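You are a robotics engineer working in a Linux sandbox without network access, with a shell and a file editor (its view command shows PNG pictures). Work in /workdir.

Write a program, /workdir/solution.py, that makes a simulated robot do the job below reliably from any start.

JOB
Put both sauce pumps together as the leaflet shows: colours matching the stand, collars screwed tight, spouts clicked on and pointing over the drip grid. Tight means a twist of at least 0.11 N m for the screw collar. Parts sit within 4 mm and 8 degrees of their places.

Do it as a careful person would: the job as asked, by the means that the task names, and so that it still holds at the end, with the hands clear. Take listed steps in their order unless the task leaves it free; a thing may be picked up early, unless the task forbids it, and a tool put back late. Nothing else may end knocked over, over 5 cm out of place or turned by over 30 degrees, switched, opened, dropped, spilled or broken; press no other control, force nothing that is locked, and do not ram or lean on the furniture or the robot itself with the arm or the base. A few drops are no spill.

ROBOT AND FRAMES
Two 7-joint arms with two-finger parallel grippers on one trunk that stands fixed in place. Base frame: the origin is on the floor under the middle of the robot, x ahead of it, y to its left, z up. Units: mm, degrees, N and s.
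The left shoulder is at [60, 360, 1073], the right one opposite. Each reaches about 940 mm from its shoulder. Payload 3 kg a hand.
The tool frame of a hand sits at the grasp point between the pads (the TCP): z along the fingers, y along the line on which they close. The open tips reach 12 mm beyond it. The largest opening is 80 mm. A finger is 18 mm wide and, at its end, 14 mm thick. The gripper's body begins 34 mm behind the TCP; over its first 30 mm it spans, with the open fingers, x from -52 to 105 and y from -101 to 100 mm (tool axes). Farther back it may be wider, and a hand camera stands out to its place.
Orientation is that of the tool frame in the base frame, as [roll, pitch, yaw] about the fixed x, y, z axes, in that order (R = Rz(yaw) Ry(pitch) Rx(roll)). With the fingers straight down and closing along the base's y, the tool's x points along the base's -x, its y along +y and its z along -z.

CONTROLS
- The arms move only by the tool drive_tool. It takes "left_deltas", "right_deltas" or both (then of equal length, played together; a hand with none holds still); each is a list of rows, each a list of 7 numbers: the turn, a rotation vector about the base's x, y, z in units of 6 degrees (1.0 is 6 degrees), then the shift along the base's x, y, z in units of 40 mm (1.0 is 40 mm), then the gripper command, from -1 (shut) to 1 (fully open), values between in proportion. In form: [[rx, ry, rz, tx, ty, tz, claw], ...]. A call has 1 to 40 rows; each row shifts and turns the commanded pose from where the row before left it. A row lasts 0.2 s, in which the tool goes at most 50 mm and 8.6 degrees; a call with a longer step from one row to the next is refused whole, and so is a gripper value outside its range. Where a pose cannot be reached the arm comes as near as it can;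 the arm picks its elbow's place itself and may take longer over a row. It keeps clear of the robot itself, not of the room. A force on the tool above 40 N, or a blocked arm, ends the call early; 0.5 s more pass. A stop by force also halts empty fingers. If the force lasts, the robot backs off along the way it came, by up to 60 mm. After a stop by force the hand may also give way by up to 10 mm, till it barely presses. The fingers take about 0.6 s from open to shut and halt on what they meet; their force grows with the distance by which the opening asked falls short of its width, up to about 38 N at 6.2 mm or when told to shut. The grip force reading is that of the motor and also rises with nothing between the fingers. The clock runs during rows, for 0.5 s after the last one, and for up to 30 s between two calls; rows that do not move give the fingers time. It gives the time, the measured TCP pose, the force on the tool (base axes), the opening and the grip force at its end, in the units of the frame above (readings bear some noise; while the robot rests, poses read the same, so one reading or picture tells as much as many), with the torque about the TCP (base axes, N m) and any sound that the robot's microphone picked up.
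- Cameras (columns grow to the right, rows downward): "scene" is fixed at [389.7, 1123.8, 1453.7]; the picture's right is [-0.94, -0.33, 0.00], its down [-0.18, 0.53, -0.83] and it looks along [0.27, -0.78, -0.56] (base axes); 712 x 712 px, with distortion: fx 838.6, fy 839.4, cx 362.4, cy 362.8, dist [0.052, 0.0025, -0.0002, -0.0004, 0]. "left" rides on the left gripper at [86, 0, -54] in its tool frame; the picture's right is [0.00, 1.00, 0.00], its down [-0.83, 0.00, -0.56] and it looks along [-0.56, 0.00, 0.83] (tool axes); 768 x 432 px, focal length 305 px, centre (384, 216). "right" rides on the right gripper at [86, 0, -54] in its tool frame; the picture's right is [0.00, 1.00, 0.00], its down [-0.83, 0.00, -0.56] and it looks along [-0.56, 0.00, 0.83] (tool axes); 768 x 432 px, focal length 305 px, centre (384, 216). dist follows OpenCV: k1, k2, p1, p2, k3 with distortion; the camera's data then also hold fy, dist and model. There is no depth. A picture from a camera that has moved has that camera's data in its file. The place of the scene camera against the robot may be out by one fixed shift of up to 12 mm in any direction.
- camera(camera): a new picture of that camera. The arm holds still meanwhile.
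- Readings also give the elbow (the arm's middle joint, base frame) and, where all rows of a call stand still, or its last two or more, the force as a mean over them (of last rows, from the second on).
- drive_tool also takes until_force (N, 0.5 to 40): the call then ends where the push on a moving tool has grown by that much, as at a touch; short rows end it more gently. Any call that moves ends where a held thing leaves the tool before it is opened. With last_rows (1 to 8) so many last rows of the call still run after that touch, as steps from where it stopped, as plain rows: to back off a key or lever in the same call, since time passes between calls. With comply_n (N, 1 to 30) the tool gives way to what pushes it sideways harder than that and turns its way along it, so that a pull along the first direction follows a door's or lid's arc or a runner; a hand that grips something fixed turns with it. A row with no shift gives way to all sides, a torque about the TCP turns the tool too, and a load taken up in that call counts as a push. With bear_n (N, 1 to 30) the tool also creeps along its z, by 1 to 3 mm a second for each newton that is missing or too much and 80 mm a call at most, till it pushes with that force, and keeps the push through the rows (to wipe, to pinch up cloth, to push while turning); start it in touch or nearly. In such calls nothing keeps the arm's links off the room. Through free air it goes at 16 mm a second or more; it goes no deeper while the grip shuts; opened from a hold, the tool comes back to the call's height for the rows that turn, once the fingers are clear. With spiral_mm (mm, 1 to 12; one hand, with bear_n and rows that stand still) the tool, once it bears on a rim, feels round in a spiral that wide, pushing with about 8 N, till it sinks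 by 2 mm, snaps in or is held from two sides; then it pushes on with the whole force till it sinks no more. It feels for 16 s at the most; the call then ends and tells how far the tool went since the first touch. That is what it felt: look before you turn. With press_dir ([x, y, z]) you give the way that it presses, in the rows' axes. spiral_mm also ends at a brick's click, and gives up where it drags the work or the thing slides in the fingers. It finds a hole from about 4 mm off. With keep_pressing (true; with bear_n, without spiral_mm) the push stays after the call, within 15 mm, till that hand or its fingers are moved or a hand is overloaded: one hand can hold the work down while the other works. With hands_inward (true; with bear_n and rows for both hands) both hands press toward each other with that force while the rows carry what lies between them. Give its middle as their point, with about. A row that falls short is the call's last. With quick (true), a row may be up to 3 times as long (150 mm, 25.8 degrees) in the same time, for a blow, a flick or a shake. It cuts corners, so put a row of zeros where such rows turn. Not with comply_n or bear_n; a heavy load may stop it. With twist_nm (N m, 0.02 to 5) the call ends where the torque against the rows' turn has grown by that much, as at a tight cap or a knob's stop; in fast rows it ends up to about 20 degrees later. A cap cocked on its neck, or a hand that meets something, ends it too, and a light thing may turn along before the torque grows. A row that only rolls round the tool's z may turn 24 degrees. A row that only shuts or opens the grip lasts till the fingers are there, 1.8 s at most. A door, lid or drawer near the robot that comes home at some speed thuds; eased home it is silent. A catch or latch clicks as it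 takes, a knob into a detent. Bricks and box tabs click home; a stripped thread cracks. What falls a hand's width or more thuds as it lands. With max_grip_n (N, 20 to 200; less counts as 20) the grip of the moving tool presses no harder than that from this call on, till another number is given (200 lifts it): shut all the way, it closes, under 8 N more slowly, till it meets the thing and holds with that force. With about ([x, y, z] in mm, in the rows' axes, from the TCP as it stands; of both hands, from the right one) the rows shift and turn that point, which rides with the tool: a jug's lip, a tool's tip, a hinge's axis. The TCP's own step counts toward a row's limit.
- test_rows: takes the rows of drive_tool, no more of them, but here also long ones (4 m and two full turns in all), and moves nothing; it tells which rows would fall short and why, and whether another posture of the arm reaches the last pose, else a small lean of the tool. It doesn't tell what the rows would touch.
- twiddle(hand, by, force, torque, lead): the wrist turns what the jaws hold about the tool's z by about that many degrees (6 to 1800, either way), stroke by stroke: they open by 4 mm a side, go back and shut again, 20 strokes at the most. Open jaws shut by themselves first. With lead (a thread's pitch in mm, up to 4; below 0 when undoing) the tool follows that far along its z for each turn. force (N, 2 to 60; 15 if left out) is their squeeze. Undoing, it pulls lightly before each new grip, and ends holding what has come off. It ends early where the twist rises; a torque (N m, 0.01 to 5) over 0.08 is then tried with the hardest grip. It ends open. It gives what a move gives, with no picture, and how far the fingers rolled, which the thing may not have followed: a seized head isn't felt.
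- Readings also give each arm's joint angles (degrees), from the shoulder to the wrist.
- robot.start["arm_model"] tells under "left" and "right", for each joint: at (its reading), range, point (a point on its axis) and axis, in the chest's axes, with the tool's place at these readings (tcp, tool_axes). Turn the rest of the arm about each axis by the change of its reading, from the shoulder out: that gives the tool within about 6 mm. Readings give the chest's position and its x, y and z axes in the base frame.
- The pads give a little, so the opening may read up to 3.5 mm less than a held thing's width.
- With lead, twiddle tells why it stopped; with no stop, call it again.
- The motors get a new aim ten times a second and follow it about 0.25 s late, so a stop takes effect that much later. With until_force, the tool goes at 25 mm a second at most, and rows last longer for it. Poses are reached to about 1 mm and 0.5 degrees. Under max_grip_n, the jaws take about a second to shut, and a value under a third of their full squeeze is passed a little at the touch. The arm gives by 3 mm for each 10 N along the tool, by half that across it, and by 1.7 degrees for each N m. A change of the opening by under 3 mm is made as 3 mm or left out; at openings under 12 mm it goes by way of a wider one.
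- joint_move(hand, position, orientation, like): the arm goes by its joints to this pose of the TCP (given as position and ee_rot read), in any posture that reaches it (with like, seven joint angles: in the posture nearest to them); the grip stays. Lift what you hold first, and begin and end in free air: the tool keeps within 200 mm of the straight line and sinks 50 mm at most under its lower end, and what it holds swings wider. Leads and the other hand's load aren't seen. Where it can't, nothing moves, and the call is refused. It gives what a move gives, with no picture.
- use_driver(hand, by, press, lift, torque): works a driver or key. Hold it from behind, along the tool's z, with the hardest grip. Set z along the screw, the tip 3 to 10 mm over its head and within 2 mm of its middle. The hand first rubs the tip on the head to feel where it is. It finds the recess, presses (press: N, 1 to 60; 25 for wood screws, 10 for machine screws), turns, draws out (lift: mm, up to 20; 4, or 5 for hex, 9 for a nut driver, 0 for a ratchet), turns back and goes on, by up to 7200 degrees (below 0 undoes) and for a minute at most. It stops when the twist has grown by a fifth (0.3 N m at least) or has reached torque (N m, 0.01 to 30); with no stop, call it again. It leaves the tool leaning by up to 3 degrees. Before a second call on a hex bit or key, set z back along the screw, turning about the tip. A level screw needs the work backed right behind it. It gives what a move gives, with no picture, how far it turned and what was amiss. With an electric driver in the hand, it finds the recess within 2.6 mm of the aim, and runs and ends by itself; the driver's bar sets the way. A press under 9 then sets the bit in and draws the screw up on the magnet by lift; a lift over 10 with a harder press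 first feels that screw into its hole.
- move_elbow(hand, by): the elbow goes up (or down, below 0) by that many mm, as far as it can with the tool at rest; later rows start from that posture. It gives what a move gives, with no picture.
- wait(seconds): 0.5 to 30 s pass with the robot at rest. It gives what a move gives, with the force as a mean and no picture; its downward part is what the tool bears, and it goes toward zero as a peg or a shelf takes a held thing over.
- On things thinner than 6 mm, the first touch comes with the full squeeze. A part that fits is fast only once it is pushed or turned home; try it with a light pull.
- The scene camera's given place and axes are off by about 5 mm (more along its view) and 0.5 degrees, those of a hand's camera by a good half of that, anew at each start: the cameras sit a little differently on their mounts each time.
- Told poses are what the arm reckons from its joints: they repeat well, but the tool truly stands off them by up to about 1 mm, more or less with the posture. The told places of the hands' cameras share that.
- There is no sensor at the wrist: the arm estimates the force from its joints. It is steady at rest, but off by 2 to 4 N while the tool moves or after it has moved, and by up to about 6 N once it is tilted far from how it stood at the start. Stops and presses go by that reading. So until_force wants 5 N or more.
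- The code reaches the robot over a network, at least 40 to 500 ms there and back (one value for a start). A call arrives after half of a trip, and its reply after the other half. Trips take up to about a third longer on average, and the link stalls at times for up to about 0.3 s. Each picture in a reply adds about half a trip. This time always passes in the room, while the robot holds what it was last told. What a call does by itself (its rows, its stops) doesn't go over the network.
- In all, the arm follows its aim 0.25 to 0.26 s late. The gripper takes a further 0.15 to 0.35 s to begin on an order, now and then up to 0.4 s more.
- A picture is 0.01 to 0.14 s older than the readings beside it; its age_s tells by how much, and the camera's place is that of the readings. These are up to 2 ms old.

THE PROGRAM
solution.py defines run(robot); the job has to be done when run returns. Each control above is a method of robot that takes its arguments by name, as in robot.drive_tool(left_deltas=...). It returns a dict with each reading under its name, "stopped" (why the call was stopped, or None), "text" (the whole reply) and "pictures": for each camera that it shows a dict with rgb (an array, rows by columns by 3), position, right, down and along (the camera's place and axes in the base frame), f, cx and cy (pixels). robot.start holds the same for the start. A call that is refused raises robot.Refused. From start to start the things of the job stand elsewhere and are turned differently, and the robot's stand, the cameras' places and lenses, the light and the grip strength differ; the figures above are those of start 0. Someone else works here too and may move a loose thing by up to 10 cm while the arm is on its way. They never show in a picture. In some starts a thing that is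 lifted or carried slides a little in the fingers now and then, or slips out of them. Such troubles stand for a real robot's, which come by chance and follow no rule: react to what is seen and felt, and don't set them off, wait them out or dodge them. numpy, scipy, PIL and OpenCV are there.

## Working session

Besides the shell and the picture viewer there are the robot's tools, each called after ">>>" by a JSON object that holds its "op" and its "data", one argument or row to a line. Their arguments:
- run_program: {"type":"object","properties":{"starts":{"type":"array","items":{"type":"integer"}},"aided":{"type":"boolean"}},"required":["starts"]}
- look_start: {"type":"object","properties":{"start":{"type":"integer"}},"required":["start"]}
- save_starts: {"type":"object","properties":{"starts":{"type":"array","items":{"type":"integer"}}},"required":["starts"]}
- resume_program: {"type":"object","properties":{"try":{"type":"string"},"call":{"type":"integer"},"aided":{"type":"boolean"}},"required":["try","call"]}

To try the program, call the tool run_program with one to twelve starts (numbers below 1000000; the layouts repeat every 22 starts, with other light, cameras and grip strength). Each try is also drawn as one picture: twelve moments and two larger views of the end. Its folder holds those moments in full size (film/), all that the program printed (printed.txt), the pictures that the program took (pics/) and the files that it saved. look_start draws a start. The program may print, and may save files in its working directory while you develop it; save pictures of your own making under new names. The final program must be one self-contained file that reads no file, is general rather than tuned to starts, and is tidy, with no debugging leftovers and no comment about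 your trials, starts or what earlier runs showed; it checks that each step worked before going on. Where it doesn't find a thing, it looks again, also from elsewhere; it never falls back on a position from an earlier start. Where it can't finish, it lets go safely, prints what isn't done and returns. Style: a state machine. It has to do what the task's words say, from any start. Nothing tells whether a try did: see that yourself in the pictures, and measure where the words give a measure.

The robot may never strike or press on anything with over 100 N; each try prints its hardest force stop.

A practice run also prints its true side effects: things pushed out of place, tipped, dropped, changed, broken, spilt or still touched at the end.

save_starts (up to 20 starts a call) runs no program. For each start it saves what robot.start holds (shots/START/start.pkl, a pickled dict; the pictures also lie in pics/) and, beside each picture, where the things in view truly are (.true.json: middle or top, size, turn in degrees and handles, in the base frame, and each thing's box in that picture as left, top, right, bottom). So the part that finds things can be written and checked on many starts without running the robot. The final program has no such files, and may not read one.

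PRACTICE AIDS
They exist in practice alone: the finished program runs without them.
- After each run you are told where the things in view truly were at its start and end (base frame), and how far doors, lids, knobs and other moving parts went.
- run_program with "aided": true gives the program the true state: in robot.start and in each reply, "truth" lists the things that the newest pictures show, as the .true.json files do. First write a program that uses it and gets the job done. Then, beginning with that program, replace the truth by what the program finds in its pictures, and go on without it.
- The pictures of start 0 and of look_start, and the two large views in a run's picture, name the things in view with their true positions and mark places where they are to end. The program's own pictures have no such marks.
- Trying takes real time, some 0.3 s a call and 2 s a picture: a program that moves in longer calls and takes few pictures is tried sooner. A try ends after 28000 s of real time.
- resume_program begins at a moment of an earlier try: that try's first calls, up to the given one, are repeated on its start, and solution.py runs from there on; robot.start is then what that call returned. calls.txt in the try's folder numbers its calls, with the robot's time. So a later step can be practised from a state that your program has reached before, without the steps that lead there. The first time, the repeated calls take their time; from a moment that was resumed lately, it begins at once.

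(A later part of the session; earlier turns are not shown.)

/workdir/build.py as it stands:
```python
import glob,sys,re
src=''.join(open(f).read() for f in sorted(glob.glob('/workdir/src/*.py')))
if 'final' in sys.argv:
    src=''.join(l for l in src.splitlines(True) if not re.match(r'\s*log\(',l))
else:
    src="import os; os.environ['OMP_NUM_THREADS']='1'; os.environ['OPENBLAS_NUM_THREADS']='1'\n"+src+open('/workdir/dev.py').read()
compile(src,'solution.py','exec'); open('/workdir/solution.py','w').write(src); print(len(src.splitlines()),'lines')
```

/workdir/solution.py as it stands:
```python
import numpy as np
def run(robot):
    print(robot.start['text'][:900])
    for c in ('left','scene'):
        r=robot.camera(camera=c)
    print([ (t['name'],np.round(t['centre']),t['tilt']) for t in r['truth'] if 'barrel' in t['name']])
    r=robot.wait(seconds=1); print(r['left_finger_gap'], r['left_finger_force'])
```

View /workdir/tmp/m.png

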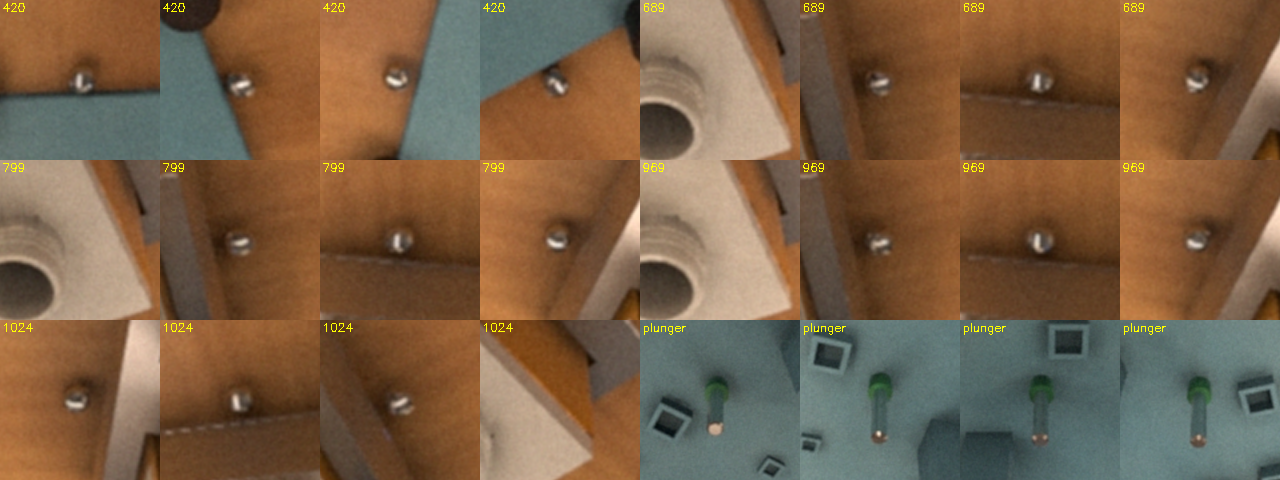

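```bash
cd /workdir && ls && wc -l src/*.py dev.py build.py
```

```text
build.py
dev.py
devlib.py
pics
runs
shots
solution.py
src
start0
tmp
    11 src/a_head.py
   211 src/b_geometry.py
    43 src/c_shapes.py
    73 src/d_kinematics.py
   219 src/e_views.py
   315 src/f_finding.py
   135 src/g_kinds.py
   205 src/h_planning.py
   273 src/i_scene.py
   134 src/j_arm.py
   390 src/k_job.py
    68 dev.py
     7 build.py
  2084 total
```

```bash
cd /workdir && cat src/a_head.py src/b_geometry.py src/c_shapes.py
```

```text
"""Assembles two sauce pumps on their stand with a two-armed robot."""
import collections
import itertools

import cv2
import numpy as np
from scipy import ndimage
from scipy.spatial.transform import Rotation

X, Y, Z = np.eye(3)
HANDS = ("left", "right")


# --------------------------------------------------------------------------
# Poses and convex solids
# --------------------------------------------------------------------------

def unit(v):
    v = np.asarray(v, float)
    return v / np.maximum(np.linalg.norm(v, axis=-1, keepdims=True), 1e-12)


def turn(axis, degrees):
    return Rotation.from_rotvec(np.asarray(axis, float) * degrees, degrees=True).as_matrix()


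def rotation_vector(matrix):
    return Rotation.from_matrix(matrix).as_rotvec(degrees=True)


def angle_between(a, b):
    return float(np.degrees(np.arccos(np.clip(unit(a) @ unit(b), -1, 1))))


def align(a, b):
    """The smallest rotation that takes direction a to direction b."""
    return turn(unit(np.cross(a, b)), angle_between(a, b))


def heading(v):
    return float(np.degrees(np.arctan2(v[1], v[0])))


def wrap(degrees):
    return (degrees + 180) % 360 - 180


def across(axis):
    u = unit(np.cross(axis, X if abs(axis[0]) < 0.9 else Y))
    return u, np.cross(axis, u)


class Pose:
    def __init__(self, position=(0, 0, 0), rotation=np.eye(3)):
        self.p = np.array(position, float)
        self.R = np.array(rotation, float)

    def __matmul__(self, other):
        return Pose(self(other.p), self.R @ other.R)

    def __call__(self, points):
        return np.asarray(points, float) @ self.R.T + self.p

    def local(self, points):
        return (np.asarray(points, float) - self.p) @ self.R

    def inverse(self):
        return Pose(-self.R.T @ self.p, self.R.T)

    def shifted(self, shift):
        return Pose(self.p + shift, self.R)

    def turned(self, rotation, about):
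        return Pose(about + rotation @ (self.p - about), rotation @ self.R)

    @property
    def axis(self):
        return self.R[:, 2]


def placed(points, places, rotations):
    """The points of one body at each of many poses."""
    return points @ rotations.transpose(0, 2, 1) + places[:, None]


def line(a, b, step):
    """Evenly spaced samples of a straight edge: rows of point and tangent."""
    a, b = np.asarray(a, float), np.asarray(b, float)
    count = max(2, round(np.linalg.norm(b - a) / step + 0.01))
    share = (np.arange(count)[:, None] + 0.75) / (count + 0.5)
    return np.hstack([a + share * (b - a), np.tile(unit(b - a), (count, 1))])


def polygon(corners, step):
    return np.vstack([line(a, b, step) for a, b in zip(corners, np.roll(corners, -1, 0))])


def rectangle(x, y, z, step):
    return polygon([(x[0], y[0], z), (x[1], y[0], z), (x[1], y[1], z), (x[0], y[1], z)], step)


def circle(centre, axis, radius, step):
    u, v = across(axis)
    angles = np.linspace(0, 2 * np.pi, max(10, round(2 * np.pi * radius / step)), endpoint=False)[:, None]
    return np.hstack([centre + radius * (np.cos(angles) * u + np.sin(angles) * v),
                      np.cos(angles) * v - np.sin(angles) * u])


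class Solid:
    """A convex body, bounded by the planes normals . p <= offsets."""

    def __init__(self, normals, corners):
        self.normals = unit(normals)
        self.corners = np.asarray(corners, float)
        self.offsets = (self.corners @ self.normals.T).max(0)

    def distance(self, points):
        return (points @ self.normals.T - self.offsets).max(-1)

    def hides(self, eye, points, grow):
        room = self.offsets + grow - self.normals @ eye
        rate = (points - eye) @ self.normals.T
        share = room / np.where(np.abs(rate) < 1e-9, 1e-9, rate)
        enter = np.where(rate < -1e-9, share, 0).max(1)
        leave = np.where(rate >= -1e-9, share, 1).min(1)
        return np.maximum(enter, 0) < np.minimum(leave, 1)

    def edges(self, step):
        return np.zeros((0, 6))

    def limbs(self, eye, step):
        """The outlines of curved faces, which depend on the eye's place."""
        return np.zeros((0, 6))


class Box(Solid):
    def __init__(self, x, y, z):
        self.spans = x, y, z
        super().__init__(np.vstack([np.eye(3), -np.eye(3)]), list(itertools.product(x, y, z)))

    def edges(self, step):
        x, y, z = self.spans
        return np.vstack([rectangle(x, y, level, step) for level in z]
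                         + [line((a, b, z[0]), (a, b, z[1]), step) for a in x for b in y])


class Round(Solid):
    """A cylinder or the frustum of a cone, between two points or two heights."""

    def __init__(self, start, end, radius, end_radius=None, rims=(0, 1)):
        self.ends = [np.array(e, float) if np.ndim(e) else e * Z for e in (start, end)]
        self.radii = radius, radius if end_radius is None else end_radius
        self.rims = rims
        self.axis = unit(self.ends[1] - self.ends[0])
        self.slope = (self.radii[0] - self.radii[1]) / np.linalg.norm(self.ends[1] - self.ends[0])
        u, v = across(self.axis)
        angles = np.radians(np.arange(0, 360, 11.25))[:, None]
        spokes = np.cos(angles) * u + np.sin(angles) * v
        super().__init__(np.vstack([spokes[1::2] + self.slope * self.axis, self.axis, -self.axis]),
                         np.vstack([e + r * spokes[::2] for e, r in zip(self.ends, self.radii)]))

    def edges(self, step):
        return np.vstack([np.zeros((0, 6))]
                         + [circle(self.ends[i], self.axis, self.radii[i], step) for i in self.rims])

    def limbs(self, eye, step):
        offset = eye - self.ends[0]
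        height = offset @ self.axis
        radial = offset - height * self.axis
        cosine = (self.radii[0] - self.slope * height) / max(np.linalg.norm(radial), 1e-6)
        if abs(cosine) >= 1:
            return np.zeros((0, 6))
        u = unit(radial)
        v = np.cross(self.axis, u) * np.sqrt(1 - cosine ** 2)
        return np.vstack([line(self.ends[0] + self.radii[0] * s, self.ends[1] + self.radii[1] * s, step)
                          for s in (cosine * u + v, cosine * u - v)])


class Sphere(Solid):
    def __init__(self, centre, radius):
        self.centre, self.radius = np.array(centre, float), radius
        spokes = unit([s for s in itertools.product((-1, 0, 1), repeat=3) if any(s)])
        super().__init__(spokes, self.centre + radius * spokes)
        self.offsets -= 0.12 * radius

    def distance(self, points):
        return np.linalg.norm(points - self.centre, axis=-1) - self.radius

    def limbs(self, eye, step):
        sine = self.radius / np.linalg.norm(eye - self.centre)
        toward = unit(eye - self.centre)
        return circle(self.centre + self.radius * sine * toward, toward,
                      self.radius * np.sqrt(1 - sine ** 2), step)


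class Shape:
    """A thing's solids, and the further edges (marks) that show on their faces."""

    def __init__(self, solids, step, marks=(), plain=()):
        self.solids = list(solids) + list(plain)
        self.outlined = list(solids)
        self.step = step
        self.edges = np.vstack([s.edges(step) for s in solids] + list(marks))
        self.corners = np.vstack([s.corners for s in self.solids])
        self.middle = (self.corners.min(0) + self.corners.max(0)) / 2
        self.radius = np.linalg.norm(self.corners - self.middle, axis=1).max()

    def distance(self, points):
        return np.min([s.distance(points) for s in self.solids], 0)

    def hides(self, eye, points, grow):
        rays = unit(points - eye)
        near = np.linalg.norm(np.cross(rays, self.middle - eye), axis=1) < self.radius + 2 * abs(grow)
        hidden = np.zeros(len(points), bool)
        if near.any():
            hidden[near] = np.any([s.hides(eye, points[near], grow) for s in self.solids], 0)
        return hidden

    def outline(self, eye):
        """The edge samples that an eye (in the thing's frame) can see."""
        samples = np.vstack([self.edges] + [s.limbs(eye, self.step) for s in self.outlined])
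        return samples[~self.hides(eye, samples[:, :3], -0.12)]


# --------------------------------------------------------------------------
# The things' shapes (mm; the origin is at the foot, z runs up the axis)
# --------------------------------------------------------------------------

TABLE = 740.0
MAT = TABLE + 8
POCKET_X, POCKET_Y = 46.0, 20.0
HOLDERS = ((100, 60, 18.5, 14.5, 84), (-5, 90, 8, 5.25, 14), (-5, 0, 13, 9, 20), (-5, -90, 14, 10, 20))


def span(half, middle=0):
    return middle - half, middle + half


def rack_shape(side):
    holders = [Box(span(outer, x), span(outer, side * y), (8, top)) for x, y, outer, _, top in HOLDERS]
    mouths = [rectangle(span(inner, x), span(inner, side * y), top, 6) for x, y, _, inner, top in HOLDERS]
    return Shape([Box(span(165), span(145), (0, 8))] + holders, 8, mouths)


RACKS = rack_shape(1), rack_shape(-1)
STAND = Shape([Box(span(95), (-30, 70), (0, 50)), Box(span(95), (-70, -30), (0, 6))], 5,
              [rectangle(span(28.75, x), span(36, POCKET_Y), 50, 4) for x in span(POCKET_X)]
              + [rectangle(span(36, x), (-30, -20), 50.01, 5) for x in span(POCKET_X)])
LEAFLET = Shape([Solid([X, -X, -Z, (0, 265, 58), (0, -265, 130)],
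                       [(x, y, z) for x in span(210) for y, z in ((-92, 0), (96, 0), (38, 265))])], 10,
                [polygon([(-210, -92, 0), (210, -92, 0), (210, 38, 265), (-210, 38, 265)], 10)])
JAR = Shape([Box(span(28), span(35), (1.5, 90))], 4,
            [rectangle(span(25.7), span(32.7), 90, 4)]
            + [polygon([(-22.5, y, 53), (22.5, y, 53), (22.5, y, 80), (-22.5, y, 80)], 4) for y in span(35)],
            plain=[Box(span(26), span(33), (0, 1.5))])
BARREL = Shape([Round(0, 28, 4.5), Round(28, 34, 4.5, 13.2, rims=(1,)), Round(34, 74.4, 13.2, rims=()),
                Box(span(28), span(35), (78.4, 88)), Round(88, 106, 13, rims=(1,))], 2.5,
               [circle(106 * Z, Z, 9.7, 2.5)], plain=[Box(span(25), span(32), (74.4, 78.4))])
BALL = Shape([Sphere((0, 0, 7), 7)], 1.5)
SPRING = Shape([Round(0, 34, 7.6)], 1.5)
PLUNGER = Shape([Round(0, 16, 8.3), Round(16, 61.7, 4.85, rims=()), Round(61.7, 63.5, 4.85, 3.6, rims=(1,))], 1.5)
COLLAR = Shape([Round(0, 18.7, 18.3)], 2, [circle(18.7 * Z, Z, 4.8, 1.5), circle(0 * Z, Z, 14.5, 2)])
SPOUT = Shape([Round(0, 20.4, 14), Round(20.4, 22, 14, 12.5, rims=()),
               Round((0, -12, 15.8), (0, -58, 15.8), 3.75, rims=()),
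               Round((0, -58, 15.8), (0, -64, 6.7), 3.75, rims=(1,))], 2, [circle(0 * Z, Z, 5, 1.5)])
```

```bash
cd /workdir && cat src/d_kinematics.py src/e_views.py
```

```text
# --------------------------------------------------------------------------
# The arms' kinematics
# --------------------------------------------------------------------------

SHOULDERS = {"left": np.array([60.0, 360, 1073]), "right": np.array([60.0, -360, 1073])}
JOINT_SIGNS = {"left": np.array([-1, 1, -1, 1, -1, 1, -1]), "right": np.ones(7)}
JOINT_RANGES = np.array([(-164, 164), (-99, 99), (-164, 164), (6, 174), (-164, 164), (-33, 179), (-209, 119)])
UPPER_ARM, FOREARM, WRIST = np.array([(82.5, 0, 316), (-82.5, 0, 384), (-88, 0, 207)])
LONGEST_STRETCH = 715.0
DOWN = np.diag([-1.0, 1, -1])


def turns(axis, radians):
    """A stack of rotations about the y (1) or the z (2) axis."""
    i, j = (axis + 1) % 3, (axis + 2) % 3
    out = np.zeros(np.shape(radians) + (3, 3))
    out[..., axis, axis] = 1
    out[..., i, i] = out[..., j, j] = np.cos(radians)
    out[..., j, i] = np.sin(radians)
    out[..., i, j] = -out[..., j, i]
    return out


def forward(hand, joints):
    """Elbows, wrists, the wrists' hinge axes and the tool's places and rotations for rows of joint angles."""
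    q = np.radians(joints * JOINT_SIGNS[hand]).T
    upper = turns(2, q[0]) @ turns(1, q[1]) @ turns(2, q[2])
    lower = upper @ turns(1, q[3])
    end = lower @ turns(2, q[4]) @ turns(1, q[5])
    elbow = SHOULDERS[hand] + upper @ UPPER_ARM
    wrist = elbow + lower @ FOREARM
    return elbow, wrist, end[..., 1], wrist + end @ WRIST, end @ turns(2, q[6])


def postures(hand, places, rotations):
    """For each tool pose the most comfortable joint angles and their strain (infinite if out of reach)."""
    rolls = np.radians(np.arange(-199, 110, 4.0)) * JOINT_SIGNS[hand][6]
    reach = np.einsum("nij,ni->nj", rotations, places - SHOULDERS[hand])
    wrist = np.einsum("kij,nj->nki", turns(2, rolls), reach) - WRIST
    stretch = np.linalg.norm(wrist, axis=2)
    a, b = np.linalg.norm(UPPER_ARM), np.linalg.norm(FOREARM)
    slant, bend = np.arctan2(UPPER_ARM[0], UPPER_ARM[2]), np.arctan2(FOREARM[0], FOREARM[2])
    q4 = slant - bend + np.arccos(np.clip((stretch ** 2 - a * a - b * b) / (2 * a * b), -1, 1))
    side, ahead = a * np.sin(slant - q4) + FOREARM[0], a * np.cos(slant - q4) + FOREARM[2]
    pose, roll = np.nonzero((stretch < LONGEST_STRETCH) & (np.abs(wrist[..., 1]) < np.abs(side)))
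    pose, roll = np.tile(pose, 2), np.tile(roll, 2)
    wrist, stretch, q4, side, ahead = (v[pose, roll] for v in (wrist, stretch, q4, side, ahead))
    q5 = np.arcsin(-wrist[:, 1] / side)
    q5[len(q5) // 2:] = np.pi - q5[len(q5) // 2:]
    q6 = np.arctan2(side * np.cos(q5), ahead) - np.arctan2(wrist[:, 0], wrist[:, 2])
    upper = rotations[pose] @ turns(2, -rolls[roll]) @ turns(1, -q6) @ turns(2, -q5) @ turns(1, -q4)
    flip = np.where(upper[:, 2, 0] > 0, -1, 1)
    joints = wrap(np.degrees(np.stack([np.arctan2(flip * upper[:, 1, 2], flip * upper[:, 0, 2]),
                                       flip * np.arccos(np.clip(upper[:, 2, 2], -1, 1)),
                                       np.arctan2(flip * upper[:, 2, 1], -flip * upper[:, 2, 0]),
                                       q4, q5, q6, q6], 1)))
    joints[:, 6] = np.degrees(rolls[roll])
    joints *= JOINT_SIGNS[hand]
    room = np.minimum(joints - JOINT_RANGES[:, 0], JOINT_RANGES[:, 1] - joints)
    strain = (4 * upper[:, 2, 1] ** 2 + (joints[:, 2] / 120) ** 2 + (joints[:, 4] / 90) ** 2
              + (np.maximum(stretch - 670, 0) / 35) ** 4 + (np.maximum(28 - room, 0) ** 2).sum(1) / 500)
    strain[(room.min(1) < 8) | (upper[:, 2] @ UPPER_ARM < -100)] = np.inf
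    order = np.argsort(-strain)
    best, least = np.zeros((len(places), 7)), np.full(len(places), np.inf)
    best[pose[order]], least[pose[order]] = joints[order], strain[order]
    return best, least


def posture(hand, pose):
    joints, strain = postures(hand, pose.p[None], pose.R[None])
    return joints[0] if np.isfinite(strain[0]) else None


# --------------------------------------------------------------------------
# Pictures, and fitting the things' outlines to them
# --------------------------------------------------------------------------

UNKNOWN, WOOD, TEAL, ORANGE, GREEN, DARK, GREY, LIGHT = range(8)
WOOD_COLOUR, TEAL_COLOUR = np.array([(150, 94, 48), (85, 102, 97)])


def hues(pixels):
    r, g, b = np.moveaxis(pixels + np.float32(4), -1, 0)
    return np.log(r / g), np.log(g / b), g


def classify(rgb):
    """Names each pixel's colour, after balancing the picture on the table and the mats."""
    smooth = cv2.GaussianBlur(rgb.astype(np.float32), (0, 0), 0.8)
    sample = smooth[::4, ::4].reshape(-1, 3)
    red, yellow, level = hues(sample)
    wood = (np.abs(red - 0.47) < 0.12) & (np.abs(yellow - 0.63) < 0.15) & (level > 60)
    teal = (np.abs(red + 0.17) < 0.1) & (np.abs(yellow - 0.05) < 0.1) & (level > 60)
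    gains = np.vstack([WOOD_COLOUR / sample[wood], TEAL_COLOUR / sample[teal], np.ones((100, 3))])
    red, yellow, level = hues(smooth * np.median(gains, 0).astype(np.float32))
    return np.select([(yellow > 0.9) & (red > 0.3) & (level > 22),
                      (red < 0.1) & (yellow - red > 0.5) & (yellow > 0.25) & (level > 25),
                      (red < -0.1) & (level > 75) | (red < -0.15) & (level > 20),
                      level < 42, (red > 0.37) & (yellow > 0.42), level > 122],
                     [ORANGE, GREEN, TEAL, DARK, WOOD, LIGHT], GREY).astype(np.uint8)


def finger_corners(gap):
    """The corners of the convex pieces of both fingers, in the tool's frame."""
    pieces = ([(9.5, 0, 9.5), (9.5, 10, 9.5), (9.5, 0, -9), (11, 16, -9)],
              [(9.5, 5, -8), (11, 16, -8), (12, 12, -36), (12, 30, -26), (12, 30, -36)])
    return [np.array([(front * x, side * (gap / 2 + y), z) for x, y, z in piece for front in (1, -1)])
            for piece in pieces for side in (1, -1)]


class Correction:
    """An error of a camera's told pose, in the camera's own frame."""

    def __init__(self, spread):
        self.pose = Pose()
        self.spread = np.array(spread, float)


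class View:
    def __init__(self, picture, mount, camera_in_tool, gap):
        self.told = camera_pose(picture)
        self.tool = self.told @ camera_in_tool.inverse()
        self.mount, self.gap = mount, gap
        self.drift = Correction([0.5, 0.5, 0.5, 0.05, 0.05, 0.05])
        self.focus = picture["f"]
        self.centre = np.array([picture["cx"], picture["cy"]]) - 0.5
        self.tones = (1000 * cv2.GaussianBlur(np.sqrt(picture["rgb"] + np.float32(4)), (0, 0), 0.7)).astype(np.uint16)
        self.colours = classify(picture["rgb"])
        self.mask_fingers(5)

    @property
    def camera(self):
        return self.told @ self.mount.pose @ self.drift.pose

    def mask_fingers(self, margin):
        self.blind = self.silhouette([self.tool(piece) for piece in finger_corners(self.gap)], margin)
        self.blind[:4] = self.blind[-4:] = self.blind[:, :4] = self.blind[:, -4:] = True

    def pixels(self, local):
        return self.centre + self.focus * local[..., :2] / np.maximum(local[..., 2:], 1)

    def projection(self):
        lens = np.array([(self.focus, 0, self.centre[0]), (0, self.focus, self.centre[1]), (0, 0, 1)])
        back = self.camera.inverse()
        return lens @ np.column_stack([back.R, back.p])

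    def project(self, points):
        matrix = self.projection().astype(np.float32)
        scaled = points @ matrix[:, :3].T + matrix[:, 3]
        return scaled[..., :2] / np.maximum(scaled[..., 2:], 1e-3)

    @staticmethod
    def read(image, pixels):
        column, row = (np.clip(pixels[..., i] + 0.5, 0, image.shape[1 - i] - 1).astype(np.int32) for i in (0, 1))
        return image[row, column]

    def silhouette(self, pieces, margin=0):
        """The pixels covered by convex pieces, each given by its corners."""
        mask = np.zeros(self.colours.shape, np.uint8)
        camera = self.camera
        for piece in pieces:
            local = camera.local(piece)
            front, back = local[local[:, 2] >= 10], local[local[:, 2] < 10, None]
            cuts = front + (back - front) * (front[:, 2:] - 10) / (front[:, 2:] - back[..., 2:])
            if len(front):
                corners = self.pixels(np.vstack([front, cuts.reshape(-1, 3)]))
                cv2.fillConvexPoly(mask, cv2.convexHull(np.rint(4 * corners).astype(np.int32)), 1, shift=2)
        disc = cv2.getStructuringElement(cv2.MORPH_ELLIPSE, (2 * abs(margin) + 1,) * 2)
        return (cv2.dilate if margin >= 0 else cv2.erode)(mask, disc) > 0

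    def visible(self, points, others):
        camera = self.camera
        local = camera.local(points)
        seen = (local[:, 2] > 25) & ~self.read(self.blind, self.pixels(local))
        for other in others:
            if seen.any():
                seen[seen] = ~other.shape.hides(other.pose.local(camera.p), other.pose.local(points[seen]), -0.7)
        return seen

    def find_edges(self, pixels, normals, width):
        """How far along each normal the likeliest edge lies, and its strength."""
        steps = np.arange(-width - 1, width + 1.01, 0.5)
        across_edge = pixels[:, None] + steps[:, None] * normals[:, None]
        along_edge = normals[:, None, ::-1] * (1, -1)
        profiles = sum(cv2.remap(self.tones, (across_edge + k * along_edge).astype(np.float32), None,
                                 cv2.INTER_CUBIC, borderMode=cv2.BORDER_REPLICATE) / 3000.0 for k in (-1.5, 0, 1.5))
        slope = np.linalg.norm(profiles[:, 2:] - profiles[:, :-2], axis=2)
        before, here, after = slope[:, :-2], slope[:, 1:-1], slope[:, 2:]
        steps = steps[2:-2]
        merit = ((here >= before) & (here > after)) * np.minimum(here, 1) * np.exp(-0.5 * (steps / (0.6 * width)) ** 2)
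        best = np.arange(len(pixels)), merit.argmax(1)
        curvature = np.minimum(before[best] - 2 * here[best] + after[best], -1e-6)
        offsets = steps[best[1]] + np.clip(0.25 * (before[best] - after[best]) / curvature, -0.5, 0.5)
        return offsets, here[best] * (merit[best] > 0)

    def match(self, thing, others, width):
        """The thing's visible outline: points, their gradients, pixel offsets to the edges found, weights."""
        camera = self.camera
        middle = camera.local(thing.middle)
        if np.linalg.norm(middle) > 520 + thing.shape.radius / 2 or middle[2] < -thing.shape.radius:
            return None
        samples = thing.shape.outline(thing.pose.local(camera.p))
        points = thing.pose(samples[:, :3])
        seen = self.visible(points, [other for other in others if other is not thing])
        if seen.sum() < 6:
            return None
        local = camera.local(points[seen])
        pixels = self.pixels(local)
        tangents = unit(self.pixels(local + 0.1 * samples[seen, 3:] @ thing.pose.R.T @ camera.R) - pixels)
        normals = tangents[:, ::-1] * (-1, 1)
        offsets, strengths = self.find_edges(pixels, normals, width)
        depth = local[:, 2:]
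        gradients = self.focus / depth * np.hstack([normals, -(normals * local[:, :2]).sum(1, keepdims=True) / depth])
        return local, gradients, offsets, np.clip((strengths - 0.1) / 0.4, 0, 1)


def camera_pose(picture):
    axes = np.stack([picture[name] for name in ("right", "down", "along")], 1)
    return Pose(picture["position"], Rotation.from_matrix(axes).as_matrix())


def nudge(step):
    """The pose of a shift (mm) and a rotation vector (degrees)."""
    return Pose(step[:3], Rotation.from_rotvec(step[3:], degrees=True).as_matrix())


class Freedom:
    """Things that may move as one in a fit, with the spreads of their shift and turn in the given frame."""

    def __init__(self, things, spread, frame=None):
        self.things = things
        self.spread = np.array(spread, float)
        self.frame = frame or Pose(things[0].middle)

    def move(self, step):
        motion = self.frame @ nudge(step) @ self.frame.inverse()
        for thing in self.things:
            thing.pose = motion @ thing.pose


def fit(freedoms, views, others, widths=(5, 3, 2), corrections=()):
    """Moves the things, and corrects the cameras, till the outlines lie on the pictures' edges."""
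    unknowns = list(freedoms) + list(corrections)
    columns = {unknown: np.arange(6) + 6 * i for i, unknown in enumerate(unknowns)}
    stiffness = np.concatenate([unknown.spread for unknown in unknowns]) ** -2.0
    total = np.zeros(len(stiffness))
    for width in widths:
        blocks = []
        for view, freedom in itertools.product(views, freedoms):
            camera = freedom.frame.inverse() @ view.camera
            for found in filter(None, (view.match(thing, others, width) for thing in freedom.things)):
                local, gradients, offsets, weights = found
                pull = gradients @ camera.R.T
                rows = [pull, np.radians(np.cross(camera(local), pull))]
                used = [columns[freedom]]
                for correction in (c for c in (view.mount, view.drift) if c in columns):
                    rows += [-gradients, -np.radians(np.cross(local, gradients))]
                    used.append(columns[correction])
                blocks.append((np.hstack(rows), np.concatenate(used), offsets, weights))
        step = np.zeros(len(stiffness))
        for softness in np.geomspace(width, max(width / 4, 0.5), 4):
            system, right = np.diag(stiffness), -stiffness * total
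            for rows, used, offsets, weights in blocks:
                trust = 0.5 * weights / (1 + ((offsets - rows @ step[used]) / softness) ** 2)
                system[np.ix_(used, used)] += rows.T * trust @ rows
                right[used] += rows.T @ (trust * offsets)
            step = np.linalg.solve(system, right)
        total += step
        for freedom in freedoms:
            freedom.move(step[columns[freedom]])
        for correction in corrections:
            correction.pose = correction.pose @ nudge(step[columns[correction]])


def edge_support(thing, views, others, blur=1):
    """The share of the thing's visible outline that lies on an edge (None if it is out of sight)."""
    found = list(filter(None, (view.match(thing, others, 1 + 2 * blur) for view in views)))
    if not found:
        return None
    hits = np.concatenate([weights * np.exp(-0.5 * (offsets / blur) ** 2) for _, _, offsets, weights in found])
    return float(hits.sum() / (len(hits) + 8))


def best_fit(shape, poses, spread, pivot, views, others):
    """The best supported thing after fitting the likeliest of many poses; pivot lies in the shape's frame."""
    trials = sorted((Thing(shape, pose) for pose in poses), key=lambda each: edge_support(each, views, others, 2) or 0)
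    for trial in trials[-4:]:
        fit([Freedom([trial], spread, trial.pose @ pivot)], views, others, (5, 4, 3, 2, 2))
        trial.support = edge_support(trial, views, others) or 0
    return max(trials[-4:], key=Thing.merit)
```

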